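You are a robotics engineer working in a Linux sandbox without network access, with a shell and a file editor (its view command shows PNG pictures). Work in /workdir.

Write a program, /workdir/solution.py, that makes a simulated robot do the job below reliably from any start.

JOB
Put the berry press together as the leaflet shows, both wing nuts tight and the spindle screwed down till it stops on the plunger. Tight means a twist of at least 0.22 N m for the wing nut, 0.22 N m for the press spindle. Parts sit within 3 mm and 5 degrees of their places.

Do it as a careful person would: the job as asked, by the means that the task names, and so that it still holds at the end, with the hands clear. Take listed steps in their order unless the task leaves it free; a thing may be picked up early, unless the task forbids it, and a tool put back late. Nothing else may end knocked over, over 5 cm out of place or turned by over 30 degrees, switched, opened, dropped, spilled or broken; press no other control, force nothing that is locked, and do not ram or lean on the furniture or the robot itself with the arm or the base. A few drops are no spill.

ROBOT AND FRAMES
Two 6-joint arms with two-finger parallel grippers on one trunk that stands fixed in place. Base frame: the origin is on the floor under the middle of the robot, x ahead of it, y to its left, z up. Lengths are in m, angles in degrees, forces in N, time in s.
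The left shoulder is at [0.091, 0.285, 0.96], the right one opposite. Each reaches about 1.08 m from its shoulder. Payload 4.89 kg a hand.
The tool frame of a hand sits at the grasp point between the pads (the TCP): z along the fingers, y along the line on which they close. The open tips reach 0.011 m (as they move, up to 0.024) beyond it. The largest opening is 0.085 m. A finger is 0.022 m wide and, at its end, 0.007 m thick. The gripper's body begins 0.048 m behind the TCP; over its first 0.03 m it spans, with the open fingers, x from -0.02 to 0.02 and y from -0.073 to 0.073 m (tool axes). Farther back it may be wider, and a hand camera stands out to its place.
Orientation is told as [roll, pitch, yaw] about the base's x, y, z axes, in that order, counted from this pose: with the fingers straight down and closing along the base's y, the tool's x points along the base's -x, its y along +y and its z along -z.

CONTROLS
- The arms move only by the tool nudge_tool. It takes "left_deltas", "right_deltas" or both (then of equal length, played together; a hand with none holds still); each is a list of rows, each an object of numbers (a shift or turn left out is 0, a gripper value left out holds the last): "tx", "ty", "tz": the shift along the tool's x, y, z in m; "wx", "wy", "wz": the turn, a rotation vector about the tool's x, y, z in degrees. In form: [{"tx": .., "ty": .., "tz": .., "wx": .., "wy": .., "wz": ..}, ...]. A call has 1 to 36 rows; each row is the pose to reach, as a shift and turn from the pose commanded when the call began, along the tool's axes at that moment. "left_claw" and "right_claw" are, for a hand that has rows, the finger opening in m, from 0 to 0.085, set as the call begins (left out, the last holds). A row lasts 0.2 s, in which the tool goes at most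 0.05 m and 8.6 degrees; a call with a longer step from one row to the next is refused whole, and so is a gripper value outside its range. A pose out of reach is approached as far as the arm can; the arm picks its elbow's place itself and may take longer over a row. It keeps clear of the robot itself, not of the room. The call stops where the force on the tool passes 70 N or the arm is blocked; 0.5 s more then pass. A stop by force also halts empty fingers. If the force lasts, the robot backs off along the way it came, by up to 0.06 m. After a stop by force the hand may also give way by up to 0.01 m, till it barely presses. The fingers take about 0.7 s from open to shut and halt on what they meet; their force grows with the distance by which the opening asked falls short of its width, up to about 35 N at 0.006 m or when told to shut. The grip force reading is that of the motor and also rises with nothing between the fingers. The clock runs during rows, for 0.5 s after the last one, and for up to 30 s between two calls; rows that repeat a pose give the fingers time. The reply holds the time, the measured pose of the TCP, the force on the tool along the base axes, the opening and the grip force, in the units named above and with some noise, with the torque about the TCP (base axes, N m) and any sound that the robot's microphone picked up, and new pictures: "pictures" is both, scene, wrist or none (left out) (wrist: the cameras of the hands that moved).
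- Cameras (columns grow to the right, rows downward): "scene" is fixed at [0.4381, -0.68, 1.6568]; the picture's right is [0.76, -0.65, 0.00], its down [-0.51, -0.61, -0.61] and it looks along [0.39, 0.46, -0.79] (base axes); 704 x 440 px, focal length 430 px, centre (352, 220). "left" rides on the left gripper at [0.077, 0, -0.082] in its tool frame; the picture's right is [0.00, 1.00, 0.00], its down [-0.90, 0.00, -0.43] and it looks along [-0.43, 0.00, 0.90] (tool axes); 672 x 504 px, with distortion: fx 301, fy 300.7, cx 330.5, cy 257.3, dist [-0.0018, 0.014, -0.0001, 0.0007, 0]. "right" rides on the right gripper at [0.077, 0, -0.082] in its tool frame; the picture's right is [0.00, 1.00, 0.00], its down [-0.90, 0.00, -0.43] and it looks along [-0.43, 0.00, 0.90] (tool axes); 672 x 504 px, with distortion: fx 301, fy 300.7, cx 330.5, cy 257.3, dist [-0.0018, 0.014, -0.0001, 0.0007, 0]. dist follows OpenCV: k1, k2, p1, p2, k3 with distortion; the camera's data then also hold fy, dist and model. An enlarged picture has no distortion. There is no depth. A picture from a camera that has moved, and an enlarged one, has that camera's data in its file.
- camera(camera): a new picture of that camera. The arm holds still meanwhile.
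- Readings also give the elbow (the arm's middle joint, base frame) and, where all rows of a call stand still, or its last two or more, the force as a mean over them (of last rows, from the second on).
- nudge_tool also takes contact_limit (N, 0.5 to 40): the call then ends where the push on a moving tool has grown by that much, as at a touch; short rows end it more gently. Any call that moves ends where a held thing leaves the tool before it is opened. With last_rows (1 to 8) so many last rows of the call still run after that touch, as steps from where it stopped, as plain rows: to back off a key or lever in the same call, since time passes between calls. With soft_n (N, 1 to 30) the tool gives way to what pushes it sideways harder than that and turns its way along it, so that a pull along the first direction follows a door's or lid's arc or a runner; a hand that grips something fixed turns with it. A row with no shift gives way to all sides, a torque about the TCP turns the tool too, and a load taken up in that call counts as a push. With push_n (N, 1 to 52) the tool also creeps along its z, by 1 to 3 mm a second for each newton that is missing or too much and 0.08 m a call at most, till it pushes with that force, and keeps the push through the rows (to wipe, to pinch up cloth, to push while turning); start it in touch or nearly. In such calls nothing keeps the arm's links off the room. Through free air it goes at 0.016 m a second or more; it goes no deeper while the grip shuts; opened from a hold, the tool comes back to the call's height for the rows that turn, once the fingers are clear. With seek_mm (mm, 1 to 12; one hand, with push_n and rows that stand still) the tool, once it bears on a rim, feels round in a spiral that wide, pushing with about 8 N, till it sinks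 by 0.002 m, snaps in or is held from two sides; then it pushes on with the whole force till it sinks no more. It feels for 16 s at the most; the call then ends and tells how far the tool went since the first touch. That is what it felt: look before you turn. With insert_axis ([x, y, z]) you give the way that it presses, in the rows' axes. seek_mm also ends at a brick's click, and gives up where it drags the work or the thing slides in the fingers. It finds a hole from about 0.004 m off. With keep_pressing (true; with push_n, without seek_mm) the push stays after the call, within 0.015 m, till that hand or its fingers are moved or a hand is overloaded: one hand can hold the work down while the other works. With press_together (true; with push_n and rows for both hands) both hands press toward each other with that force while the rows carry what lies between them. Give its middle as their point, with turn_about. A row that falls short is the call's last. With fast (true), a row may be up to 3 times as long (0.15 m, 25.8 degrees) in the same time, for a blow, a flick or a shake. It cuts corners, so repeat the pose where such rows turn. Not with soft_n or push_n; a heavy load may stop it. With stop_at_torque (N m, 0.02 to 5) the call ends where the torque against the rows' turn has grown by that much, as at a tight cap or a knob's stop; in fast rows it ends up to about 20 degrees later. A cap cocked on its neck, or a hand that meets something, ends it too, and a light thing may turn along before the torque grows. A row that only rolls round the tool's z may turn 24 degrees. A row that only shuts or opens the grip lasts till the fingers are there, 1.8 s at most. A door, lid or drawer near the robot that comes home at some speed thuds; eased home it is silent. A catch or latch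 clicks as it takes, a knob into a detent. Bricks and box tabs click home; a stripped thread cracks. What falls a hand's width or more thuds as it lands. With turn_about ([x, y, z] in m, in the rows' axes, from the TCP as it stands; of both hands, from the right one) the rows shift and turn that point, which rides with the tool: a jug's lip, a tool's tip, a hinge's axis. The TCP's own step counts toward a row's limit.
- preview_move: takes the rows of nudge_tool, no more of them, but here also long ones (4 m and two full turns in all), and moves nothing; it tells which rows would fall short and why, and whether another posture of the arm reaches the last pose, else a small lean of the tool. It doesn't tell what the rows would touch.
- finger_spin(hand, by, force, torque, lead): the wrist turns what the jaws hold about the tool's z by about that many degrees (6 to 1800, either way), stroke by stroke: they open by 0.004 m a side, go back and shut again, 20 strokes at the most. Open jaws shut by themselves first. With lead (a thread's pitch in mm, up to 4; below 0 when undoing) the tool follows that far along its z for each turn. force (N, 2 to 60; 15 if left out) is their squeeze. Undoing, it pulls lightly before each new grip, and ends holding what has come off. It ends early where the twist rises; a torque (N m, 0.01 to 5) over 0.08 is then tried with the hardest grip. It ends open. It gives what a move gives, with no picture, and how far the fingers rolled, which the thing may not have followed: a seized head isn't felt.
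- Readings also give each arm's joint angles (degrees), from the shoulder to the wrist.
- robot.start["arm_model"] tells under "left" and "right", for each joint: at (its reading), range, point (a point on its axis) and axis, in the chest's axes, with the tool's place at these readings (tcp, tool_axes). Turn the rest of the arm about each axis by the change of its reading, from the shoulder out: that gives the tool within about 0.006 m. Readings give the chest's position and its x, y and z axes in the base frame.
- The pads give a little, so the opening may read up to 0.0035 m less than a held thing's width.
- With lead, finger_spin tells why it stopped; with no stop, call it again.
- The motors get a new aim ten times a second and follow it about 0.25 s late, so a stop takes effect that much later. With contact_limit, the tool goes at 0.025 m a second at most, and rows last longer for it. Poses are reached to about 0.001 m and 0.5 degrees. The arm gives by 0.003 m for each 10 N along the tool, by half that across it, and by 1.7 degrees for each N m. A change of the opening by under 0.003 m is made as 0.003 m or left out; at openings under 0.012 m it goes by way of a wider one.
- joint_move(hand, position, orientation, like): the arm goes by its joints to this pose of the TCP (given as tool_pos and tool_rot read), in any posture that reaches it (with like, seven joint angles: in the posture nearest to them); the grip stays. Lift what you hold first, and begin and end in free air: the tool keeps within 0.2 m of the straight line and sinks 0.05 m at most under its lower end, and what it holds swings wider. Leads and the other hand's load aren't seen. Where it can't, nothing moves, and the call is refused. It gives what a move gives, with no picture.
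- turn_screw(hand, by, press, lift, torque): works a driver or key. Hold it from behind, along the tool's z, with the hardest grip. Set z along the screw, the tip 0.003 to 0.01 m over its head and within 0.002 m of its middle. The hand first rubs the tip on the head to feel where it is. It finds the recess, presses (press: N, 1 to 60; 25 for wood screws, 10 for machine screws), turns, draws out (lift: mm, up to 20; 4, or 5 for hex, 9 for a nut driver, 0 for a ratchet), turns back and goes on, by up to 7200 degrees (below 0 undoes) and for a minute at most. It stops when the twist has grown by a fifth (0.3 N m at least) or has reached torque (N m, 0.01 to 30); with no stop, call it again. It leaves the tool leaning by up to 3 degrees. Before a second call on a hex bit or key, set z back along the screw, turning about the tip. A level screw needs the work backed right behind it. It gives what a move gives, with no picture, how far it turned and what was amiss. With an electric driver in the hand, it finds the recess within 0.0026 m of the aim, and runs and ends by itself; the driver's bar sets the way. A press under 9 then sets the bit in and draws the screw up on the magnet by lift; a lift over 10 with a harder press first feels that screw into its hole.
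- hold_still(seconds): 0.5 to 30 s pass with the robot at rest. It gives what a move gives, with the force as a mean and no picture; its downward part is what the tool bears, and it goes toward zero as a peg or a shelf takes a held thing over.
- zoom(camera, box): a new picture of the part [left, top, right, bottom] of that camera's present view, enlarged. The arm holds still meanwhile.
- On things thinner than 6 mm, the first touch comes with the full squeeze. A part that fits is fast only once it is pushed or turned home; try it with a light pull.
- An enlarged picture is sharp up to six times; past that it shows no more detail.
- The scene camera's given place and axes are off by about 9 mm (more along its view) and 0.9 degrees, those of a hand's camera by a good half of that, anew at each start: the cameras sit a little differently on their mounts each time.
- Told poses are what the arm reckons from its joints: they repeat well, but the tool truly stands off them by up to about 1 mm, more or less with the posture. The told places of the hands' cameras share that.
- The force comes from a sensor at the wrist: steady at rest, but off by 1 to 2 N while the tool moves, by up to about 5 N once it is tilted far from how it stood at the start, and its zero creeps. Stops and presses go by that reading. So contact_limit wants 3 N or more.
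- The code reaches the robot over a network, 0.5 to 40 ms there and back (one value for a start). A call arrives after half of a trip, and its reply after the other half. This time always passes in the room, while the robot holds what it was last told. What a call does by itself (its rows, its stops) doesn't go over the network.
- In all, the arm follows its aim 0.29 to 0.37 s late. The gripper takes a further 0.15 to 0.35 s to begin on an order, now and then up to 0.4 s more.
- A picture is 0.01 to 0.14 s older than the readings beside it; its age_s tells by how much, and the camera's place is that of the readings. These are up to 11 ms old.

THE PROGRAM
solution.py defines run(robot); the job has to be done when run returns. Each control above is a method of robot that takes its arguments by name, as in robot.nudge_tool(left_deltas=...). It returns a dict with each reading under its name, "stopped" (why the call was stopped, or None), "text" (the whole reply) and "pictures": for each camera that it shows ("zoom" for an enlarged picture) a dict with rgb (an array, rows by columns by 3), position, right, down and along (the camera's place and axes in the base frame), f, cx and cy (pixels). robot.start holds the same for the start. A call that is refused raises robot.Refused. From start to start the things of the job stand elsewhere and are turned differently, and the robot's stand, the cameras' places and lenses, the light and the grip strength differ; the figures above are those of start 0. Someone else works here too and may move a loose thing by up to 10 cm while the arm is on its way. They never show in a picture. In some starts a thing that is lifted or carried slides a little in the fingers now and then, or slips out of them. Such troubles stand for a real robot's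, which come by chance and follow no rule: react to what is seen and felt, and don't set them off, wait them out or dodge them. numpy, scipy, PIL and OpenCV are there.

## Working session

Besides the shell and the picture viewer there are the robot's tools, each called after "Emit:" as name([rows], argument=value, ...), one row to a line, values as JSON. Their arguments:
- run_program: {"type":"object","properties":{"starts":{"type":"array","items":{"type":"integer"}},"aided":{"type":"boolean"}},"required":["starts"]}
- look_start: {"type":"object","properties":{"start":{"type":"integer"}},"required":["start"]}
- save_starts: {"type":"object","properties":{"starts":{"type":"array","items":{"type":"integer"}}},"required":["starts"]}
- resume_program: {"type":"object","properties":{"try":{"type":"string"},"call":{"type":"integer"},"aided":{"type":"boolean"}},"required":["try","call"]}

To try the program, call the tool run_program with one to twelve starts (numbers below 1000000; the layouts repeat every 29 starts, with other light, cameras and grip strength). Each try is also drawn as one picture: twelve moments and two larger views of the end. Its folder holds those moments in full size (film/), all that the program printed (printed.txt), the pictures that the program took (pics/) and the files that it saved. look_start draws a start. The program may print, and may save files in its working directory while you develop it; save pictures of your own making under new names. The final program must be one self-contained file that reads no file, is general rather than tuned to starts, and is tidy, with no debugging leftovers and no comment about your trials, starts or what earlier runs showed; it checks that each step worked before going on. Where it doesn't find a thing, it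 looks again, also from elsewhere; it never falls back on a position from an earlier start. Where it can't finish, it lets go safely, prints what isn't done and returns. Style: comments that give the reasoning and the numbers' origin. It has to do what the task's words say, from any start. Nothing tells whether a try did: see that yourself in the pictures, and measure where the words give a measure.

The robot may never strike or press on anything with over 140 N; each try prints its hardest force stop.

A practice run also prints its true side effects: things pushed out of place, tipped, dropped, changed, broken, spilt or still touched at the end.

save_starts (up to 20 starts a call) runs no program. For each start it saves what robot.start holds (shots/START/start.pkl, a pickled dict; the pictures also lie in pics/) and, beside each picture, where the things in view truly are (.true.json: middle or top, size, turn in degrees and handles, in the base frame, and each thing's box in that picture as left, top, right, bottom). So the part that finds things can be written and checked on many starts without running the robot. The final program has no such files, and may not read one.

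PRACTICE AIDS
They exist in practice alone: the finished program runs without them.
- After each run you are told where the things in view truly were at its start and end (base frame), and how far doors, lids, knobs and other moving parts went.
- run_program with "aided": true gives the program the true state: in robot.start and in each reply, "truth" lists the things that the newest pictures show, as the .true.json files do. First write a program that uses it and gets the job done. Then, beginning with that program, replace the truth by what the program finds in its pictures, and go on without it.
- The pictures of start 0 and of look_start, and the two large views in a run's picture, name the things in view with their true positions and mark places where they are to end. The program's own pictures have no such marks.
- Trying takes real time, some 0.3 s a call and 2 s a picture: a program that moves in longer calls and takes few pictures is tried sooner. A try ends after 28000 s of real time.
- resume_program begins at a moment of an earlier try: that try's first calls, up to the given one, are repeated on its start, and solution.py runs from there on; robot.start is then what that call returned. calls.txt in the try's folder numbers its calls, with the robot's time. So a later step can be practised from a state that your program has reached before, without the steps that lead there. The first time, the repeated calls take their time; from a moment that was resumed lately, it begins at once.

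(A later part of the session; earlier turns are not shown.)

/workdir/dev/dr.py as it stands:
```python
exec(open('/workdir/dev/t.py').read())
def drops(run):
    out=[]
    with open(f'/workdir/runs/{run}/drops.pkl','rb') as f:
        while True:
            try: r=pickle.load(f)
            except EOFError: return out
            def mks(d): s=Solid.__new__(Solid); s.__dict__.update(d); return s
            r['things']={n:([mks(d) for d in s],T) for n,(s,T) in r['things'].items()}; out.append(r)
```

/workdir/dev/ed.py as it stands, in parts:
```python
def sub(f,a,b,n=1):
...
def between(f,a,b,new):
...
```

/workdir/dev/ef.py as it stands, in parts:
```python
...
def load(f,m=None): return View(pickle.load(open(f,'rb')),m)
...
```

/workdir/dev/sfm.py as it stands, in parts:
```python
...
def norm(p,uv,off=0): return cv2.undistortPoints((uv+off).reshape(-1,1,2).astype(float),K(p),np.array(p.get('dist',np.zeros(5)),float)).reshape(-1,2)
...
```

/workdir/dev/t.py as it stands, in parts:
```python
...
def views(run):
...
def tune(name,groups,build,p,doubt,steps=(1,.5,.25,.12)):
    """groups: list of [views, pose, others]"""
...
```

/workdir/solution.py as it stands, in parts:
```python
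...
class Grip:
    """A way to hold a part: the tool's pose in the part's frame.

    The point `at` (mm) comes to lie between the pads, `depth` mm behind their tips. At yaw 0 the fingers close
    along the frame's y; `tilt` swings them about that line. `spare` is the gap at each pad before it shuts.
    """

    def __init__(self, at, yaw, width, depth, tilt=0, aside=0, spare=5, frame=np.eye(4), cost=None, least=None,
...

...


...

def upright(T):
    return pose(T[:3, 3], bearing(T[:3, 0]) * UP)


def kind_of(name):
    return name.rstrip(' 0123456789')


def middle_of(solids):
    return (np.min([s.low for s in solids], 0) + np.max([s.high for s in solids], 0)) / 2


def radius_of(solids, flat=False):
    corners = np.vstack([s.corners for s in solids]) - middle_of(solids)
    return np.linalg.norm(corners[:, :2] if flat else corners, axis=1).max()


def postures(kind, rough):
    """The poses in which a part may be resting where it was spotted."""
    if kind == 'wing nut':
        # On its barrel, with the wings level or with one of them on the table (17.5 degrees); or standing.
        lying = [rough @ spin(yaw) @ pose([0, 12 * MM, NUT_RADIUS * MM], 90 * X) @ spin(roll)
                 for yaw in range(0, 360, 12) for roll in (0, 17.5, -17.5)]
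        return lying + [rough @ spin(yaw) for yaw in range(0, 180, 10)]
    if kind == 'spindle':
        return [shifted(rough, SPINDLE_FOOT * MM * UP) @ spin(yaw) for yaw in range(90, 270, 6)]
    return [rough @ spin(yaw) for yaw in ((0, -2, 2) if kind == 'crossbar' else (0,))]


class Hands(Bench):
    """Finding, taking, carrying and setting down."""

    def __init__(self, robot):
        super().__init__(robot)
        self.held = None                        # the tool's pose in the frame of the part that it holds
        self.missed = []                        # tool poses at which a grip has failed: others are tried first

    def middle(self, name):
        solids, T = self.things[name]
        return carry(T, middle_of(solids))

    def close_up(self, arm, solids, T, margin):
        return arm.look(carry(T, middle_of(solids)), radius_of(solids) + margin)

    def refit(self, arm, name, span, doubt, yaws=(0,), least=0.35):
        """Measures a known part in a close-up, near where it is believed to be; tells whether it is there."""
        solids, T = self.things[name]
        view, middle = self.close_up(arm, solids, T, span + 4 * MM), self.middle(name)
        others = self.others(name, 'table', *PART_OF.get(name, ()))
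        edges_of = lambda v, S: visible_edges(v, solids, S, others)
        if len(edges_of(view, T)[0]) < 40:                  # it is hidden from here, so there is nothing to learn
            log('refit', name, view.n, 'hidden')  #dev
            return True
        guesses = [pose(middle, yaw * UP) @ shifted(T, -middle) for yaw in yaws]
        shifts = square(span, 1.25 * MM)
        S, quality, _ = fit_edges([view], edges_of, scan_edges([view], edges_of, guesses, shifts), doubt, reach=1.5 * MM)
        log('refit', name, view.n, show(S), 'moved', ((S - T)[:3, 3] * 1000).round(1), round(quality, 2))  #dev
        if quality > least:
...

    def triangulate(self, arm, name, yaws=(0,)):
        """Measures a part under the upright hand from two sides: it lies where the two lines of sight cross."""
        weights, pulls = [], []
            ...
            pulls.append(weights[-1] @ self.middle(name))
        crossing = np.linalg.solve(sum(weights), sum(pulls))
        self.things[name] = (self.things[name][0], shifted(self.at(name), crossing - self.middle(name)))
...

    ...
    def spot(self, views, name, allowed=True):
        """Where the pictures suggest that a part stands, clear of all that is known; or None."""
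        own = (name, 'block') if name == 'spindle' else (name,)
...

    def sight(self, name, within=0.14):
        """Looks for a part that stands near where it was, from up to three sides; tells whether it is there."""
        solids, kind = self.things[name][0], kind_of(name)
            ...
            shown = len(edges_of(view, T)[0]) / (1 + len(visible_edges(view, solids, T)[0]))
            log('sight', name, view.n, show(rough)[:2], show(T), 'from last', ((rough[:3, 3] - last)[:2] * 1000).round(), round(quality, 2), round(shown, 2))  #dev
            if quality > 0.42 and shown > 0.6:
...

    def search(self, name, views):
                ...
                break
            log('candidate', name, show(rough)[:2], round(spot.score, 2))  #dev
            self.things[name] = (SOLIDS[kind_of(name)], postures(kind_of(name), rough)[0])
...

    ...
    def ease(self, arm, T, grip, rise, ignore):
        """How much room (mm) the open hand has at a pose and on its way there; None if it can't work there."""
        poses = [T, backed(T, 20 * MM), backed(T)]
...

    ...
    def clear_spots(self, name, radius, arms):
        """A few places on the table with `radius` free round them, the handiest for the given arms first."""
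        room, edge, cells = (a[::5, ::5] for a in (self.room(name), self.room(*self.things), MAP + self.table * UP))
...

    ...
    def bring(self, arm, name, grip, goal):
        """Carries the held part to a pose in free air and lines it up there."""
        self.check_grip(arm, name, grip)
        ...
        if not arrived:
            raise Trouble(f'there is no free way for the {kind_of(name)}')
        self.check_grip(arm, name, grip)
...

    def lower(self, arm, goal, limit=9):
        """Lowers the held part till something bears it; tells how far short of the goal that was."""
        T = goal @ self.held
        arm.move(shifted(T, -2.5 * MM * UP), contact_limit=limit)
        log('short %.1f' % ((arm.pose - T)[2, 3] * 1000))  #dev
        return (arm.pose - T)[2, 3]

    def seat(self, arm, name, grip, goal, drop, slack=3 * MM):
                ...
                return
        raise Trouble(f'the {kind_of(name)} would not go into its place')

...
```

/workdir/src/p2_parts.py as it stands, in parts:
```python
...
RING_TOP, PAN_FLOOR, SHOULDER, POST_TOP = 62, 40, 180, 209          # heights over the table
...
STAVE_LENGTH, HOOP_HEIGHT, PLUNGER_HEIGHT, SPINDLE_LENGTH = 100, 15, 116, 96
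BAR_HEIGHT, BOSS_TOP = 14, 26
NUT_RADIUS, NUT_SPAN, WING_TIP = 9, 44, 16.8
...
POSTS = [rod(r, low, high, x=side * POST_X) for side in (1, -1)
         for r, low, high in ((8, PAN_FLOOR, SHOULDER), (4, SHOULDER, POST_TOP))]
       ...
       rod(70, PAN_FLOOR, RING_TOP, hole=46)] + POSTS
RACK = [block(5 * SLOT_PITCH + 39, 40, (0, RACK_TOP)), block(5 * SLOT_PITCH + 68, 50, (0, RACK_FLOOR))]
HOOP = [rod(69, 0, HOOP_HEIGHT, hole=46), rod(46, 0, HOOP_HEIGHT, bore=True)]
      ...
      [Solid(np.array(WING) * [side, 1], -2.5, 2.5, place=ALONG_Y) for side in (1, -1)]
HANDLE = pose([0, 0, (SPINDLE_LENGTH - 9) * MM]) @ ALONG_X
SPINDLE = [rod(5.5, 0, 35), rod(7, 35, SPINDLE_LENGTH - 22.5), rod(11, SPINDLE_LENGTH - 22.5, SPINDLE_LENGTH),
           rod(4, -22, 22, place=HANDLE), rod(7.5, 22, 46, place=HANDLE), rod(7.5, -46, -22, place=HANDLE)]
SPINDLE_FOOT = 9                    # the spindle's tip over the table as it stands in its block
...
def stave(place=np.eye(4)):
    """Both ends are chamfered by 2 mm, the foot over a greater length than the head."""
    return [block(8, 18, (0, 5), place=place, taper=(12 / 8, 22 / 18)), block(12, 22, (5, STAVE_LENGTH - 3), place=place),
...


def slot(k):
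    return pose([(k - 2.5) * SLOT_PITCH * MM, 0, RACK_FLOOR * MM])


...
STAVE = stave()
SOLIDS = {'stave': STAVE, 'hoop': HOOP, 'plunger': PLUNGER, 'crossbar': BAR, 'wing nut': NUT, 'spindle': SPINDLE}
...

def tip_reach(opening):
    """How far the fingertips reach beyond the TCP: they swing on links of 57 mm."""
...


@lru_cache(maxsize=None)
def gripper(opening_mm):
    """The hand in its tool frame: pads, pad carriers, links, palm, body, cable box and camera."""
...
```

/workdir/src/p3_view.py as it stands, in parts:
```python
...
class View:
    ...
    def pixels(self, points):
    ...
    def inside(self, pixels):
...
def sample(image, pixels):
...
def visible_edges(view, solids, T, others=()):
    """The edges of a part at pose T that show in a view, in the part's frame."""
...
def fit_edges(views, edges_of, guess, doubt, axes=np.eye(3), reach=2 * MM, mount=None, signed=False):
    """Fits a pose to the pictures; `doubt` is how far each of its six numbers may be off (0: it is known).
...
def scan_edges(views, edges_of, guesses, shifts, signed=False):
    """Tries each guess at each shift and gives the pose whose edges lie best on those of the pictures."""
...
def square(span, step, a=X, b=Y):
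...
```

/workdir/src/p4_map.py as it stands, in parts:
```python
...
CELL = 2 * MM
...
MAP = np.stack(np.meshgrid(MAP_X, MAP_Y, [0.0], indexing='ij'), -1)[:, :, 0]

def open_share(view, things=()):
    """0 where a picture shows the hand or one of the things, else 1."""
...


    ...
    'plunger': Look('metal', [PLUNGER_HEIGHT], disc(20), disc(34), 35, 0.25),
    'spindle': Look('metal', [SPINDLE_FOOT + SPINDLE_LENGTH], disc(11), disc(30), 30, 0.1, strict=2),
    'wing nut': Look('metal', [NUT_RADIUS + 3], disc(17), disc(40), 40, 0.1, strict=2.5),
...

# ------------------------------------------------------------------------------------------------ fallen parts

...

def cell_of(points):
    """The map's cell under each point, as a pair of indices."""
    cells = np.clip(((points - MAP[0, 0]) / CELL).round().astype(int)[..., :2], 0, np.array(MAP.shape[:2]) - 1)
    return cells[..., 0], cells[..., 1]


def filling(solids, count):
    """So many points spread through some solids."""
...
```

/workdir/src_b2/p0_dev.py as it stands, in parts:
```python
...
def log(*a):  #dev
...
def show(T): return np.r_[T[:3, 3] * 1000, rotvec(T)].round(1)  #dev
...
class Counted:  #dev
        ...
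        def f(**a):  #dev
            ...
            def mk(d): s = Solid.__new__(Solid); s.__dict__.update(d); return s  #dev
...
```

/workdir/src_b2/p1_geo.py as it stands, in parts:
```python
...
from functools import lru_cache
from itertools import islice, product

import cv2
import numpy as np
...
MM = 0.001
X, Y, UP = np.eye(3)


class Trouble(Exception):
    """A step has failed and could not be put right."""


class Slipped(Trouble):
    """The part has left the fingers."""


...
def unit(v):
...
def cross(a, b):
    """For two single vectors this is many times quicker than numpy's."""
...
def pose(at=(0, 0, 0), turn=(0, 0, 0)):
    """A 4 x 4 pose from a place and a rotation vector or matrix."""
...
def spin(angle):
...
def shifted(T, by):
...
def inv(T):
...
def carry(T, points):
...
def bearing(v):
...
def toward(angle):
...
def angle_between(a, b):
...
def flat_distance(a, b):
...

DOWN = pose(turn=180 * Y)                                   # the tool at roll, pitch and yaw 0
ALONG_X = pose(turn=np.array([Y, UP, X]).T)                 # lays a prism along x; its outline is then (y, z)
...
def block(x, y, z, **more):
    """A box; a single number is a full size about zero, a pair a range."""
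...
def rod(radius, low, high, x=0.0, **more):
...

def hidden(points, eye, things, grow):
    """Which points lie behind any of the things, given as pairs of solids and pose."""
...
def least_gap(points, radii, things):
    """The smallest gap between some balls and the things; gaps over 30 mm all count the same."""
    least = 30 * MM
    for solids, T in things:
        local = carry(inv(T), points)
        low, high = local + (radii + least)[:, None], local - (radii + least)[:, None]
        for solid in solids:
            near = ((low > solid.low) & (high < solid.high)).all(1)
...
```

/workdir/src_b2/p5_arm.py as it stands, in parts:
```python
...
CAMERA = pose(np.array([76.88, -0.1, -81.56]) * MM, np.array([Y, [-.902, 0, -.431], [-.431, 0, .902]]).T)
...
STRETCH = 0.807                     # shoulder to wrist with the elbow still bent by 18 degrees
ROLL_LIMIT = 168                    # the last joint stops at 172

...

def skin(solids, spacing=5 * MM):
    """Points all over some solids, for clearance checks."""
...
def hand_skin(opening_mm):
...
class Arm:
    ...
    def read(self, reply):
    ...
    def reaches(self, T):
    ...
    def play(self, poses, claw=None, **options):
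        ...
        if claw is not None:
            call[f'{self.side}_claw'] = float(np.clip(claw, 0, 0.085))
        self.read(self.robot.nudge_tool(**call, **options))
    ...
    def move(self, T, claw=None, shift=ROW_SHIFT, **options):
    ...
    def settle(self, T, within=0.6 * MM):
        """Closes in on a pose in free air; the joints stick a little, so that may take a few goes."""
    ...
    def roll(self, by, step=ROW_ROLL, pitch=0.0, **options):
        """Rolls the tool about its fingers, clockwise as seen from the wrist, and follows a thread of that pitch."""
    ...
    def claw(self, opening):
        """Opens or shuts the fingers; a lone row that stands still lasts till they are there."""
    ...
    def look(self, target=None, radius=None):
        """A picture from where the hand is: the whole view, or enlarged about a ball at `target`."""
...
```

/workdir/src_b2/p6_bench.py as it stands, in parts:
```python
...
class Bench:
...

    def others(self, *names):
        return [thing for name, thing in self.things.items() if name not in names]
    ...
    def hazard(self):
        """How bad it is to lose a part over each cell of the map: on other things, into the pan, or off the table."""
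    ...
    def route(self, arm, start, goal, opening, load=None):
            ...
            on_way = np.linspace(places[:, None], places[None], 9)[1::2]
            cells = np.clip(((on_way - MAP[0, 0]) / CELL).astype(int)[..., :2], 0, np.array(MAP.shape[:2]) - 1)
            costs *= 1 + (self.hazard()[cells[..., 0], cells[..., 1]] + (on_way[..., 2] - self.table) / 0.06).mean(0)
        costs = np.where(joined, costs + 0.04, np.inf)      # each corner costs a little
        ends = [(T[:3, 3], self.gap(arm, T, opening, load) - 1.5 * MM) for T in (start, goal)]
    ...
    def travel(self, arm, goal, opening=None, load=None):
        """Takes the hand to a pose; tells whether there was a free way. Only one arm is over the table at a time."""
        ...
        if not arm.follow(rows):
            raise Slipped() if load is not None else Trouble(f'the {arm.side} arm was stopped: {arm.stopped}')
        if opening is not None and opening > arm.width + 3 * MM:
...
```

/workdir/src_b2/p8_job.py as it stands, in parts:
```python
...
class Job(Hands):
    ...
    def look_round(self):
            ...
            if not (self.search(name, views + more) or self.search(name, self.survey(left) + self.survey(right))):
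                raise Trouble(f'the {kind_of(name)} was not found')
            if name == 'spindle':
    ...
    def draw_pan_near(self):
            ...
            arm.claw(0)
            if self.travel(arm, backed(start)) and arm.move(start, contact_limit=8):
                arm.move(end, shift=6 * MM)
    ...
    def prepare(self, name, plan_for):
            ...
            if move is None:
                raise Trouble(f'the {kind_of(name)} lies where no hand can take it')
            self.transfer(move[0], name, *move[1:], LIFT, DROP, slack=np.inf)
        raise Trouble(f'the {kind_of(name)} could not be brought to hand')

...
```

```bash
cd /workdir; cat > /tmp/a.py <<'E'
exec(open('/workdir/dev/dr.py').read())
def grp(s,i,flip=False):
    run=f'027_start{s}'; P=views(run); r=drops(run)[i]; T=pickle.load(open(f'/workdir/v/f{s}.pkl','rb'))[i][0]
    return [[mk(P[n]) for n in r['close']],T,[t for n,t in r['things'].items() if n not in('table','leaflet') and flat_distance(t[1][:3,3],T[:3,3])<.25]]
def st(fl,fc,hl,hc,w,t):
    return [block(t-2*fc,w-2*fc,(0,fl),taper=(t/(t-2*fc),w/(w-2*fc))),block(t,w,(fl,100-hl)),block(t,w,(100-hl,100),taper=((t-2*hc)/t,(w-2*hc)/w))]
if sys.argv[1]=='a':
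    G=[grp(11,3),grp(11,2),grp(3,4),grp(11,4)]
    D=[1*MM]*3+[2]*3; F=pose([0,0,.1],180*X)
    for g in G:
        e=lambda v,T:visible_edges(v,STAVE,T,g[2]); f=[fit_edges(g[0],e,T,D,reach=1*MM)[:2] for T in (g[1],g[1]@F)]; print([round(q,3) for _,q in f]); g[1]=max(f,key=lambda a:a[1])[0]
    tune('stave',G,lambda a,b,c,d:st(a,b,c,d,22,12),[5,2,3,2],D,steps=(.5,.25))
else:
    G=[grp(5,5),grp(11,6),grp(3,6)]
    def sp(r0,l0,r1,hub,r2,hz,r3,a,b,r4):
        H=pose([0,0,hz*MM])@ALONG_X
        return [rod(r0,0,l0),rod(r1,l0,hub),rod(r2,hub,96),rod(r3,-a,a,place=H),rod(r4,a,b,place=H),rod(r4,-b,-a,place=H)]
    tune('spindle',G,sp,[5.5,35,7,73.5,11,87,4,22,46,7.5],[1*MM]*3+[2]*3,steps=(1,.4))
E
export OMP_NUM_THREADS=1; (timeout 500 python /tmp/a.py a > /tmp/o1 2>&1 & timeout 500 python /tmp/a.py b >/tmp/o2 2>&1; wait); cat /tmp/o1 /tmp/o2
```

```text
[np.float64(0.777), np.float64(0.718)]
[np.float64(0.899), np.float64(0.8)]
[np.float64(0.788), np.float64(0.731)]
[np.float64(0.693), np.float64(0.686)]
stave [3. 2. 3. 2.] 0.73
    [ 986.1  -188.61  746.08   35.68  -39.58  -91.59] 0.81
    [ 890.83 -153.97  779.7    -0.08   -0.02   64.59] 0.94
    [856.35 101.71 779.52  98.69 -42.87 -96.12] 0.85
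    [813.08 125.16 745.95  66.29  70.88 -65.19] 0.83
spindle [ 5.5 33.2  6.4 73.7 10.6 87.   4.4 21.6 46.   7.5] 0.63
    [ 849.94 -464.    745.05   85.28   -5.86  -11.35] 0.71
    [ 785.1  -374.47  740.82   -0.04   -0.01  -88.76] 0.86
    [ 764.91    5.03  746.62  -76.89   62.67 -147.12] 0.77
```

```bash
cd /workdir; cat dev/dry.py dev/sim.py dev/ed.py
```

```text
# dry.py layouts... : kinematic dry run with perfect perception
exec(open('/workdir/dev/sim.py').read())
VERB='-v' in sys.argv
def log(*a):
    if VERB: print(*a)
STAT={}
def play(self,poses,claw=None,**o):
    for T in poses:
        if self.posture(T)[0]>STRETCH+.008 or abs(self.posture(T)[1])>171: STAT['far']=STAT.get('far',0)+1; log('FAR',self.posture(T))
    self.told=self.aim=poses[-1]; self.stopped=None; STAT['rows']=STAT.get('rows',0)+len(poses)+2.5; STAT['calls']=STAT.get('calls',0)+1
    if claw is not None: self.width=claw if claw>0 else getattr(self,'gw',0)
Arm.play=play; Arm.look=lambda *a,**k:None; Grip.holds=lambda s,a:True
class Dry(Job):
    def refit(s,*a,**k): return True
    def triangulate(s,*a,**k): return True
    def sight(s,name,*a,**k):
        arm=s.nearest(s.middle(name))
        return any(s.travel(arm,T,.085) for T in islice(s.viewpoints(arm,s.middle(name),.16+radius_of(s.things[name][0])),3))
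    def sight_pan(s): s.sight("pan")
    def take(s,arm,name,grip,*a): arm.gw=grip.width; r=Job.take(s,arm,name,grip,*a); s.mv.append(arm.side[0]+name[0]+('' if r else '!')); return r
    def in_hand(s,*a): pass
    def lower(s,arm,goal,*a): arm.move(goal@s.held); return 0
    def tighten(s): return True
    def screw(s,name,th):
        s.regrip(name,th,False); s.things[name]=(s.things[name][0],shifted(s.at(name),(th.seat-th.start)*UP)); a=s.right; a.claw(th.opening); a.move(backed(a.aim))
def dry(s,seed=None):
    j=world(s); j.__class__=Dry; j.done=[]; j.mv=[]; STAT.clear(); t=time.time()
    for k,T in enumerate(j.slots): j.things[f'stave {k}']=(STAVE,T)
    rng=np.random.default_rng(s if seed is None else seed)
    nuts=[t for t in lay(s) if 'nut' in t['name']]
    for k in range(2):
        if k<len(nuts) and seed is None: p,yaw=np.r_[nuts[k]['centre'][:2],.74],nuts[k]['yaw']
        else:
            ok=(j.room()>.024)&(MAP[...,0]<j.x0+.3)&(abs(MAP[...,1]-j.y0+.05)<.17); p=MAP[ok][rng.integers(ok.sum())]+.74*UP; yaw=rng.uniform(0,360)
        j.things[f'wing nut {k}']=(NUT,pose(p,yaw*UP)@pose([0,12*MM,NUT_RADIUS*MM],90*X))
    if seed is not None: shake(j,rng)
    msg='ok'
    try:
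        j.draw_pan_near(); j.set_staves(); j.set_hoop(); j.set_plunger(); j.set_crossbar(); j.set_nut(0); j.set_nut(1); j.set_spindle(); j.park(j.busy)
    except Trouble as e: msg='FAIL '+str(e)
    print(s,seed,len(nuts),msg,' '.join(j.mv).replace('rs ','+').replace('ls ','-'),STAT,'%.0fs'%(time.time()-t),flush=True); return j
def shake(j,rng):
    for n in ('hoop','plunger','crossbar'):
        S,T=j.things[n]
        for _ in range(50):
            U=shifted(T,rng.uniform(.03,.1)*toward(rng.uniform(0,360)))@spin(rng.uniform(-30,30)); P=carry(U,skin(S))
            if least_gap(P,np.zeros(len(P)),j.others(n,'table'))>.012 and P[:,0].min()>j.x0-.1 and P[:,1].min()>j.y0-1.04: j.things[n]=(S,U); break
if sys.argv[0].endswith('dry.py'):
    for a in sys.argv[1:]:
        if a!='-v': dry(*map(int,a.split(':')))
exec(open('/workdir/dev/t.py').read())
from lay import lay
def log(*a): pass
def world(s):
    class Rb: start=pickle.load(open(f'/workdir/shots/{s}/start.pkl','rb'))
    j=Job(Rb); j.table=.74; T=lay(s); g=lambda n:[t for t in T if n in t['name']][0]
    st=np.array([t['centre'] for t in T if 'stave' in t['name']]); x0,y0=st[:,0].min(),st[:,1].max(); j.x0,j.y0=x0,y0
    j.top=(MAP[...,0]>x0-.106)&(MAP[...,1]<y0+.255)&(MAP[...,1]>y0-1.05)
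    j.things['table']=([block((x0*1e3-106,1300),(y0*1e3-1050,y0*1e3+255),(-60,0))],pose([0,0,.74]))
    j.things['leaflet']=([block((x0*1e3+290,1300),(y0*1e3-590,y0*1e3-160),(0,260))],pose([0,0,.74]))
    p=g('pan'); j.things['pan']=(PAN,pose([*p['centre'][:2],.74],p['yaw']*UP)@pose([0,.0145,0]))
    j.slots=[]
    for i in(0,1):
        j.things[f'rack {i}']=(RACK,pose([x0+.12*i,y0-.095,.74],90*UP)); j.slots+=[j.at(f'rack {i}')@slot(k) for k in range(6)]
    for n,S in(('hoop',HOOP),('plunger',PLUNGER),('crossbar',BAR)): p=g(n); j.things[n]=(S,pose([*p['centre'][:2],.74],p['yaw']*UP))
    j.things['block']=(SPINDLE_BLOCK,pose([x0+.23,y0-.7,.74])); j.things['spindle']=(SPINDLE,pose([x0+.23,y0-.7,.749],90*UP))
    return j
def sub(f,a,b,n=1):
    f='/workdir/src/'+f if '/' not in f else f
    import glob; f=glob.glob(f+'*')[0]
    s=open(f).read(); assert s.count(a)>=1,(f,a); open(f,'w').write(s.replace(a,b,n))
def between(f,a,b,new):
    import glob; f=glob.glob('/workdir/src/'+f+'*')[0]
    s=open(f).read(); i=s.index(a); j=s.index(b,i) if b else len(s); open(f,'w').write(s[:i]+new+s[j:])
```

```bash
cd /workdir; cat > /tmp/e.py <<'E'
exec(open('/workdir/dev/ed.py').read())
# ---- p1
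sub('p1','''class Trouble(Exception):
    """A step has failed and could not be put right."""


class Slipped(Trouble):
    """The part has left the fingers."""
''','''class Trouble(Exception):
    """A step has failed; it is tried again once the hand is empty and the scene has been looked at afresh."""
''')
sub('p1','''DOWN = pose(turn=180 * Y) ''','''def upright(T):
    return pose(T[:3, 3], bearing(T[:3, 0]) * UP)


def backed(T, by=40 * MM):
    return T @ pose([0, 0, -by])


def all_round(T, step=30):
    return [T @ spin(a) for a in range(0, 360, step)]


def lattice(low, high, cell):
    return np.stack(np.meshgrid(*(np.arange(a, b, cell) for a, b in zip(low, high)), indexing='ij'), -1)


DOWN = pose(turn=180 * Y) ''')
sub('p1','''def hidden(points, eye, things, grow):''','''def corners_of(solids):
    return np.vstack([solid.corners for solid in solids])


def middle_of(solids):
    return (corners_of(solids).min(0) + corners_of(solids).max(0)) / 2


def radius_of(solids):
    return np.linalg.norm(corners_of(solids) - middle_of(solids), axis=1).max()


def turned_over(solids, T):
    return T @ pose(middle_of(solids), 180 * X) @ pose(-middle_of(solids))


def within(solids, points):
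    return np.any([solid.gap(points) < -0.5 * MM for solid in solids if not solid.bore], 0)


def filling(solids, count):
    """So many points spread through some solids."""
    corners = corners_of(solids)
    points = np.random.default_rng(0).uniform(corners.min(0), corners.max(0), (50 * count, 3))
    return points[within(solids, points)][:count]


def skin(solids, spacing=5 * MM):
    """Points all over some solids, for clearance checks."""
    points = []
    for solid in solids:
        grid = lattice(solid.low + MM, solid.high, 2 * spacing).reshape(-1, 3)
        points += [solid.corners, solid.points, grid[abs(solid.gap(grid) + spacing) < spacing]]
    points = np.vstack(points)
    return points[np.unique(np.round(points / spacing), axis=0, return_index=True)[1]]


def hidden(points, eye, things, grow):''')
between('p5','def skin(','@lru_cache(maxsize=None)\ndef hand_skin','')
# ---- p2
between('p2','    """Both ends are chamfered','\n\ndef slot','''    """Both ends are chamfered alike, so either may be the foot."""
    return [block(8, 18, (0, 3), place=place, taper=(12 / 8, 22 / 18)),
            block(12, 22, (3, STAVE_LENGTH - 3), place=place),
            block(12, 22, (STAVE_LENGTH - 3, STAVE_LENGTH), place=place, taper=(8 / 12, 18 / 22))]
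''')
between('p2','SPINDLE = [','SPINDLE_FOOT','''SPINDLE = [rod(5.5, 0, 33), rod(6.5, 33, SPINDLE_LENGTH - 22.5), rod(11, SPINDLE_LENGTH - 22.5, SPINDLE_LENGTH),
           rod(4.4, -22, 22, place=HANDLE), rod(7.5, 22, 46, place=HANDLE), rod(7.5, -46, -22, place=HANDLE)]
''')
sub('p2','''def tip_reach(''','''def kind_of(name):
    return name.rstrip(' 0123456789')


def tip_reach(''')
# ---- p4
between('p4','# ------------------------------------------------------------------------------------------------ fallen parts',None,'''
def postures(kind, rough):
    """The poses in which a part that was set down may be resting where it was spotted."""
    if kind == 'wing nut':
        # On its barrel, with the wings level or with one of them on the table (17.5 degrees); or standing.
        lying = [rough @ spin(yaw) @ NUT_LYING @ spin(roll) for yaw in range(0, 360, 12) for roll in (0, 17.5, -17.5)]
        return lying + [rough @ spin(yaw) for yaw in range(0, 180, 10)]
    if kind == 'spindle':
        return [shifted(rough, SPINDLE_FOOT * MM * UP) @ spin(yaw) for yaw in range(90, 270, 6)]
    return [rough @ spin(yaw) for yaw in ((0, -2, 2) if kind == 'crossbar' else (0,))]


# ------------------------------------------------------------------------------------------------ fallen parts

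TONES = {'stave': {'oak'}, 'hoop': {'metal', 'oak'}, 'plunger': {'oak', 'metal'}, 'crossbar': {'red'},
         'wing nut': {'metal'}, 'spindle': {'metal', 'oak'}, 'pan': {'red'}, 'leaflet': {'metal', 'oak', 'red'}}


def likely_poses(solids, grid, score, count):
    """Unlike poses at which a part fills the best scores of a grid, each with its merit, the best first.

    Of many random poses the best 400 are bettered by ever smaller random steps.
    """
    random, cell = np.random.default_rng(0), grid[1, 0, 0, 0] - grid[0, 0, 0, 0]
    middle, size = middle_of(solids), radius_of(solids)
    body, padded = filling(solids, 120) - middle, np.pad(score, 1, constant_values=-1)

    def merit(turns, places, points=body):
        cells = (places[:, None] + points @ turns.transpose(0, 2, 1) - grid[0, 0, 0]) / cell + 1.5
        cells = np.clip(cells.astype(int), 0, np.array(padded.shape) - 1)
        # Seen from above, a part seems to reach higher than it does; so of two equal poses the lower one wins.
        return padded[tuple(cells.T)].mean(0) - (places[:, 2] - grid[0, 0, 0, 2])

    chances = np.maximum(score.ravel(), 0).astype(float) ** 2 + 1e-12
    turns = Rotation.from_quat(random.normal(size=(60000, 4))).as_matrix()
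    places = grid.reshape(-1, 3)[random.choice(len(chances), len(turns), p=chances / chances.sum())]
    places = places - np.einsum('nij,nj->ni', turns, random.choice(body, len(turns)))
    best = merit(turns, places, body[:30]).argsort()[-400:]
    turns, places = turns[best], places[best]
    merits = merit(turns, places)
    for step in np.geomspace(size / 4, cell / 4, 250):
        jog = random.normal(0, step, (2, *places.shape)) * random.random((2, len(places), 1))
        tried = turns @ Rotation.from_rotvec(1.5 * jog[0] / size).as_matrix(), places + jog[1]
        new = merit(*tried)
        better = new > merits
        turns[better], places[better], merits[better] = tried[0][better], tried[1][better], new[better]
    found = []
    for k in merits.argsort()[::-1]:
        T = pose(places[k], turns[k])
        if len(found) < count and all(abs(carry(T, body) - carry(S, body)).max() > size / 6 for _, S in found):
            found.append((merits[k], T))
    return [(worth, T @ pose(-middle)) for worth, T in found]


def best_fit(views, solids, guesses, things, table):
    """Fits guesses at a part's pose to the edges, then variants of the best one; gives a quality and a pose."""
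    random, size, body = np.random.default_rng(0), radius_of(solids), filling(solids, 200)
    centre = pose(body.mean(0))                             # turning about it keeps shift and turn apart
    ball = carry(guesses[0], middle_of(solids) + lattice([-size] * 3, [1.1 * size] * 3, size / 4).reshape(-1, 3))
    before = {view: [thing for thing in things if hidden(ball, view.eye, [thing], 5 * MM).any()] for view in views}
    # Quarter turns after which the part covers much of itself: the colours alone can't tell those poses apart.
    twins = [centre @ pose(turn=R) @ inv(centre) for R in Rotation.create_group('O').as_matrix()]
    twins = [T for T in twins if within(solids, carry(T, body)).mean() > 0.4]

    def edges_of(view, T):
        points, tangents = visible_edges(view, solids, T @ inv(centre), before[view])
        return points - centre[:3, 3], tangents

    def fit(guess):
        T = guess @ centre
        for shift, turn in ((4 * MM, 10), (2 * MM, 5)):
            T, quality, _ = fit_edges(views, edges_of, T, [shift] * 3 + [turn] * 3, reach=shift)
        shown, T = sum(len(edges_of(view, T)[0]) for view in views), T @ inv(centre)
        shown /= 1 + sum(len(visible_edges(view, solids, T)[0]) for view in views)
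        sunk = table - carry(T, corners_of(solids))[:, 2].min()
        # Few edges fit by chance more easily, no part lies in the table, and most land the right way up.
        return quality * shown ** 0.25 - 0.03 * max(sunk / MM - 2, 0) + 0.02 * T[2, 2], T

    best = max(map(fit, guesses), key=first)
    for _ in range(3):
        jogs = [pose(random.normal(0, size / 8, 3), random.normal(0, 12, 3)) for _ in range(16)]
        variants = twins + [centre @ jog @ inv(centre) for jog in jogs]
        last, best = best, max([best] + [fit(best[1] @ T) for T in variants], key=first)
        if best[0] < last[0] + 0.02 and best[0] > 0.5:
            break
    return best

''')
sub('p4','''def open_share(view''','''def cell_of(points):
    """The map's cell under each point, as a pair of indices."""
    cells = np.clip(((points - MAP[0, 0]) / CELL).round().astype(int)[..., :2], 0, np.array(MAP.shape[:2]) - 1)
    return cells[..., 0], cells[..., 1]


def open_share(view''')
sub('p1','from itertools import islice, product\n','from itertools import islice, product\nfrom operator import itemgetter\n')
sub('p1','X, Y, UP = np.eye(3)\n','X, Y, UP = np.eye(3)\nfirst = itemgetter(0)\n')
sub('p2','HANDLE = pose(','NUT_LYING = pose([0, 12 * MM, NUT_RADIUS * MM], 90 * X)     # on its barrel, with its middle over the origin\nHANDLE = pose(')
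# ---- p6
sub('p6','''            cells = np.clip(((on_way - MAP[0, 0]) / CELL).astype(int)[..., :2], 0, np.array(MAP.shape[:2]) - 1)
            costs *= 1 + (self.hazard()[cells[..., 0], cells[..., 1]] + (on_way[..., 2] - self.table) / 0.06).mean(0)
''','''            costs *= 1 + (self.hazard()[cell_of(on_way)] + (on_way[..., 2] - self.table) / 0.06).mean(0)
''')
sub('p6',"raise Slipped() if load is not None else Trouble(f'the {arm.side} arm was stopped: {arm.stopped}')","raise Trouble(f'the {arm.side} arm was stopped: {arm.stopped}')")
E
python /tmp/e.py
cat > src/p7_hand.py <<'E'
# ------------------------------------------------------------------------------------------------ finding the parts

FLAT = [2 * MM, 2 * MM, 0.3 * MM, 0, 0, 3]                  # the doubt about a part that rests on a known level,
ROLLING = [2 * MM, 2 * MM, 0.5 * MM, 3, 3, 3]               # about one that may have rolled or may lean,
THREADED = [1 * MM, 1 * MM, 2 * MM, 0.5, 0.5, 3]            # about one on its thread,
GRIPPED = [1.2 * MM, 0.4 * MM, 0.4 * MM, 0.5, 0.7, 0.5]     # about one just gripped, in tool axes,
CARRIED = [0.4 * MM, 0.3 * MM, 1.0 * MM, 1.0, 1.0, 0.5]     # and about one carried since


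class Eyes(Bench):
    """Finds the loose parts and measures where they are.

    A model in its right place has half or more of its edges on those of a picture, one in a wrong place a third or
    less; the bounds on quality lie between.
    """

    def __init__(self, robot):
        super().__init__(robot)
        self.fallen = {}                        # parts that may lie in any posture, with the pose they were meant for

    def close_up(self, arm, solids, T, margin):
        return arm.look(carry(T, middle_of(solids)), radius_of(solids) + margin)

    def refit(self, arm, name, span, doubt, yaws=(0,), least=0.35):
        """Measures a known part in a close-up, near where it is believed to be; tells whether it is there."""
        solids, T = self.things[name]
        view, middle = self.close_up(arm, solids, T, span + 4 * MM), self.middle(name)
        # A post's end is part of the pan's model and lies in a hole that the crossbar's lacks: they don't hide it.
        others = self.others(name, 'table', *(('pan', 'crossbar') if name == 'post' else ()))
        edges_of = lambda v, S: visible_edges(v, solids, S, others)
        if len(edges_of(view, T)[0]) < 40:                  # it is hidden from here, so there is nothing to learn
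            log('refit', name, view.n, 'hidden')  #dev
            return True
        guesses = [pose(middle, yaw * UP) @ shifted(T, -middle) for yaw in yaws]
        rough = scan_edges([view], edges_of, guesses, square(span, 1.25 * MM))
        S, quality, _ = fit_edges([view], edges_of, rough, doubt, reach=1.5 * MM)
        log('refit', name, view.n, show(S), 'moved', ((S - T)[:3, 3] * 1000).round(1), round(quality, 2))  #dev
        if quality > least:
            self.place(name, S)
        return quality > least

    def triangulate(self, arm, name, yaws=(0,)):
        """Measures a part under the upright hand from two sides: it lies where the two lines of sight cross."""
        weights, pulls = [], []
        for again in (False, True):
            if again:
                arm.roll(-120 if arm.posture(arm.aim)[1] < 40 else 120)
            if not self.refit(arm, name, 4 * MM, THREADED, yaws):
                raise Trouble(f'the {kind_of(name)} is not where it should be')
            sight = unit(self.middle(name) - carry(arm.pose, CAMERA[:3, 3]))
            weights.append(np.eye(3) - np.outer(sight, sight))
            pulls.append(weights[-1] @ self.middle(name))
        self.place(name, shifted(self.at(name), np.linalg.solve(sum(weights), sum(pulls)) - self.middle(name)))
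        log('   crossing', show(self.at(name)))  #dev

    def nearest(self, point):
        return min((self.right, self.left), key=lambda arm: flat_distance(point, arm.base))

    def spot(self, views, name, allowed=True):
        """Where the pictures suggest that a part stands, clear of all that is known; or None."""
        own = (name, 'block') if name == 'spindle' else (name,)
        return spot(views, kind_of(name), self.table, allowed & (self.room(*own) > 6 * MM), self.others('table', *own))

    def sight(self, name, distance=0.14):
        """Looks for a part that stands near where it was, from up to three sides; tells whether it is there."""
        solids, kind, last = self.things[name][0], kind_of(name), self.middle(name)
        arm, others = self.nearest(last), self.others(name, 'table')
        edges_of = lambda v, S: visible_edges(v, solids, S, others)
        for T in islice(self.viewpoints(arm, last, 0.16 + radius_of(solids)), 3):
            if not self.travel(arm, T, WIDE_OPEN):
                continue
            rough = self.spot([arm.look()], name, flat_distance(MAP, last) < distance)
            if rough is None:
                continue
            guesses = postures(kind, rough)
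            view = self.close_up(arm, solids, guesses[0], 15 * MM)
            T = scan_edges([view], edges_of, guesses, square(9 * MM, 1.5 * MM))
            T, quality, _ = fit_edges([view], edges_of, T, ROLLING if kind == 'wing nut' else FLAT)
            shown = len(edges_of(view, T)[0]) / (1 + len(visible_edges(view, solids, T)[0]))
            log('sight', name, view.n, show(rough)[:2], show(T), 'from last', ((rough[:3, 3] - last)[:2] * 1000).round(), round(quality, 2), round(shown, 2))  #dev
            if quality > 0.42 and shown > 0.6:
                self.place(name, T)
                return True
        return False

    def search(self, name, views):
        """Tries the likeliest places for a standing part in pictures of the table, till a close look confirms one."""
        allowed = True
        for _ in range(6):
            rough = self.spot(views, name, allowed)
            if rough is None:
                break
            log('candidate', name, show(rough)[:2], round(spot.score, 2))  #dev
            self.place(name, postures(kind_of(name), rough)[0])
            if self.sight(name, 40 * MM):
                return True
            allowed = allowed & (flat_distance(MAP, rough[:3, 3]) > 40 * MM)
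        return False

    def evidence(self, name, views, grid):
        """For each point of a grid, how strongly the pictures speak for (up to 1) or against the part being there.

        The part's tone is no news where it may belong to a known thing or to the floor, and another tone says
        nothing against a point that is hidden.
        """
        tones, points, pan = TONES[kind_of(name)], grid.reshape(-1, 3), self.at('pan')
        things = self.others(name, 'table', 'leaflet')
        alike = [(POSTS, pan)] + [self.things[other] for other in self.things
                                  if other != name and tones & TONES.get(kind_of(other), set())]
        votes, seen = [], np.zeros(len(points))
        for view in views:
            tone = np.max([view.tone(tone) for tone in tones], 0)
            if 'oak' in tones:                              # lit from straight above, oak is as pale as the table
                tone = np.maximum(tone, view.tone('table') * (1 - open_share(view, [(PAN_INSIDE, pan)])))
            tone = cv2.medianBlur(tone.astype('f4'), 5)
            at = view.pixels(points).reshape(len(grid), -1, 2)
            clear = (view.inside(at) * sample(open_share(view), at)).ravel()
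            behind = view.eye + (points - view.eye) * ((view.eye[2] - self.table) / (view.eye[2] - points[:, 2:]))
            news = sample(tone * open_share(view, alike), at).ravel() * self.top[cell_of(behind)]
            votes.append((clear * (news - 1.5 * (1 - sample(tone, at).ravel()))).astype('f4'))
            seen += clear
        score = np.sum(votes, 0) / np.maximum(seen, 3)
        # What is hidden is only worked out where that could turn the vote.
        open_vote = np.flatnonzero((score < 0) & (np.max(votes, 0) > 0.3))
        for view, vote in zip(views, votes):
            against = open_vote[vote[open_vote] < 0]
            vote[against[hidden(points[against], view.eye, things, 0)]] = 0
        score = np.maximum(np.sum(votes, 0) / np.maximum(seen, 3), -1)
        for solids, T in things:                            # the models lack the slots and sockets: a mild vote against
            local, corners = carry(inv(T), points), corners_of(solids)
            near = np.flatnonzero(((local > corners.min(0)) & (local < corners.max(0))).all(1))
            score[near[within(solids, local[near])]] = -0.3
        return score.reshape(grid.shape[:3])

    def inspect(self, name, rough):
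        """Looks at a place from all sides and fits the part there in whatever posture; gives a quality and a pose."""
        self.place(name, rough)
        solids, middle = self.things[name][0], self.middle(name)
        arm, radius = self.nearest(middle), radius_of(solids) + 20 * MM
        views = [arm.look(middle, radius) for _ in self.circle(arm, middle, 0.18 + radius)]
        if len(views) < 2:
            return 0.0, rough
        grid = lattice([*middle[:2] - radius, max(middle[2] - radius, self.table + MM)], middle + radius, radius / 35)
        guesses = [rough] + [T for _, T in likely_poses(solids, grid, self.evidence(name, views, grid), 16)]
        quality, T = best_fit(views, solids, guesses, self.others(name, 'table', 'leaflet'), self.table)
        log('inspect', name, views[0].n, len(views), show(rough)[:3], show(T), 'tilt %.0f' % angle_between(T[:3, 2], UP), round(quality, 2))  #dev
        return quality, turned_over(solids, T) if kind_of(name) in ('stave', 'hoop') and T[2, 2] < 0 else T

    def hunt(self, name, views, low, high):
        """Looks for a part in any posture between two corners on the map; tells whether it was found."""
        solids, last = self.things[name]
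        top = carry(last, corners_of(solids))[:, 2].max() + 20 * MM         # it has not fallen upward
        grid = lattice([*low[:2], self.table + 2 * MM], [*high[:2], top], 4 * MM)
        score = self.evidence(name, views, grid)
        # It may also have dropped into its place, where the colours show little of it.
        suspects = [(0.15, self.fallen[name])] if name in self.fallen else []
        for _ in range(3):
            suspects += likely_poses(solids, grid, score, 1)
            score[np.linalg.norm(grid - carry(suspects[-1][1], middle_of(solids)), axis=-1) < radius_of(solids)] = -1
        log('hunt', name, views[0].n, len(views), *[(round(float(m), 2), show(T)[:3]) for m, T in suspects])  #dev
        best = (0.45, None)
        for merit, rough in sorted(suspects, key=first, reverse=True):
            if merit > 0.05 and best[0] < 0.55:
                best = max(best, self.inspect(name, rough), key=first)
        self.place(name, last if best[1] is None else best[1])
        if best[1] is not None:
            self.fallen.setdefault(name, last)
        return best[1] is not None

    def locate(self, name):
        """Measures a loose part afresh, as it may have been moved or have fallen; if need be all the table is searched."""
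        if name not in self.fallen and (kind_of(name) == 'stave' or self.sight(name)):
            return                                          # a stave in its slot is measured from just over it
        under = np.array([*self.middle(name)[:2], self.table + 30 * MM])
        arm = self.nearest(under)
        views = [arm.look() for _ in self.circle(arm, under, 0.3)]
        if views and self.hunt(name, views, under - 0.22, under + 0.22):
            return
        views = self.survey(self.left) + self.survey(self.right)
        if not self.hunt(name, views, MAP[self.top].min(0), MAP[self.top].max(0)):
            raise Trouble(f'the {kind_of(name)} was not found')


# ------------------------------------------------------------------------------------------------ grips

class Grip:
    """A way to hold a part: the tool's pose in the part's frame.

    The point `at` (mm) comes to lie between the pads, `depth` mm behind their tips. At yaw 0 the fingers close
    along the frame's y; `tilt` swings them about that line. `spare` is the gap at each pad before it shuts, and
    `cost` how many mm of room it is worth to use another grip.
    """

    def __init__(self, at, yaw, width, depth, tilt=0, aside=0, spare=5, frame=np.eye(4), cost=0.0, least=None,
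                 feels=False):
        self.width, self.opening = width * MM, (width + 2 * spare) * MM
        self.least = (width - 4.5 if least is None else least) * MM      # the pads give by up to 3.5 mm
        self.pose = (frame @ pose(np.array(at) * MM) @ spin(yaw) @ DOWN @ pose(turn=tilt * Y)
                     @ pose([aside * MM, 0, depth * MM - tip_reach(self.width)]))
        self.cost, self.feels = cost + abs(tilt) / 5, feels

    def holds(self, arm):
        return self.least < arm.width < self.width + 4 * MM


def tilts(*angles):
    return [0] + [side * angle for angle in angles for side in (1, -1)]


def low_grip(frame, yaw, width, tilt, **more):
    """A grip on a small thing that lies at the origin of `frame`, with the pads 1 mm over that level.

    A tilted pad reaches down with one corner only, so that corner goes beside the thing's middle.
    """
    lean, aside = np.radians(abs(tilt)), np.sign(tilt) * min(8.0, abs(tilt) / 2.5)
    height = 1 + (11 - abs(aside)) * np.sin(lean) + 2 * np.cos(lean)
    return Grip((0, 0, height), yaw, width, 2, tilt, aside, frame=frame, **more)


def nut_raises(T):
    """Grips across the wing tips of a nut on its side, leaning toward its top so that they still serve when it stands."""
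    under = pose(T[:3, 3] - NUT_RADIUS * MM * UP, (bearing(T[:3, 2]) - 90) * UP) @ pose([0, WING_TIP * MM, 0])
    return [low_grip(inv(T) @ under, 90 * side, NUT_SPAN, side * tilt, cost=(abs(tilt - 25) - tilt) / 5, feels=True)
            for side in (1, -1) for tilt in (15, 25, 35, 45)]


# Grips on standing parts. The staves by the posts are held by their edges, as no finger fits between stave and post;
# the others by their faces, as no finger fits between two staves.
STAVE_EDGES = [Grip((0, 0, 86), yaw, 22, 10) for yaw in (0, 180)]
STAVE_FACES = [Grip((0, 0, 86), yaw, 12, 10, tilt, spare=4) for yaw in (90, -90) for tilt in tilts(10, 20, 30)]
HOOP_GRIPS = [Grip((0, 57.5, 8), yaw, 23, 6, frame=T) for T in all_round(np.eye(4)) for yaw in (0, 180)] + \
             [low_grip(T @ pose([0, 57.5 * MM, MM]), yaw, 23, tilt, cost=4)
              for T in all_round(np.eye(4)) for yaw in (0, 180) for tilt in tilts(15, 30)[1:]]
PLUNGER_GRIPS = [Grip((0, 0, 104), yaw, 39.8, 10, tilt) for yaw in range(0, 360, 30) for tilt in tilts(15, 30)]
BAR_GRIPS = [Grip((0, 0, 8), yaw, 30, 5) for yaw in (0, 180)] + \
            [low_grip(pose((BAR_HEIGHT + 1) * MM * UP), yaw, 28, tilt, cost=2)
             for yaw in range(0, 360, 15) for tilt in tilts(15, 23, 30, 37, 45)]
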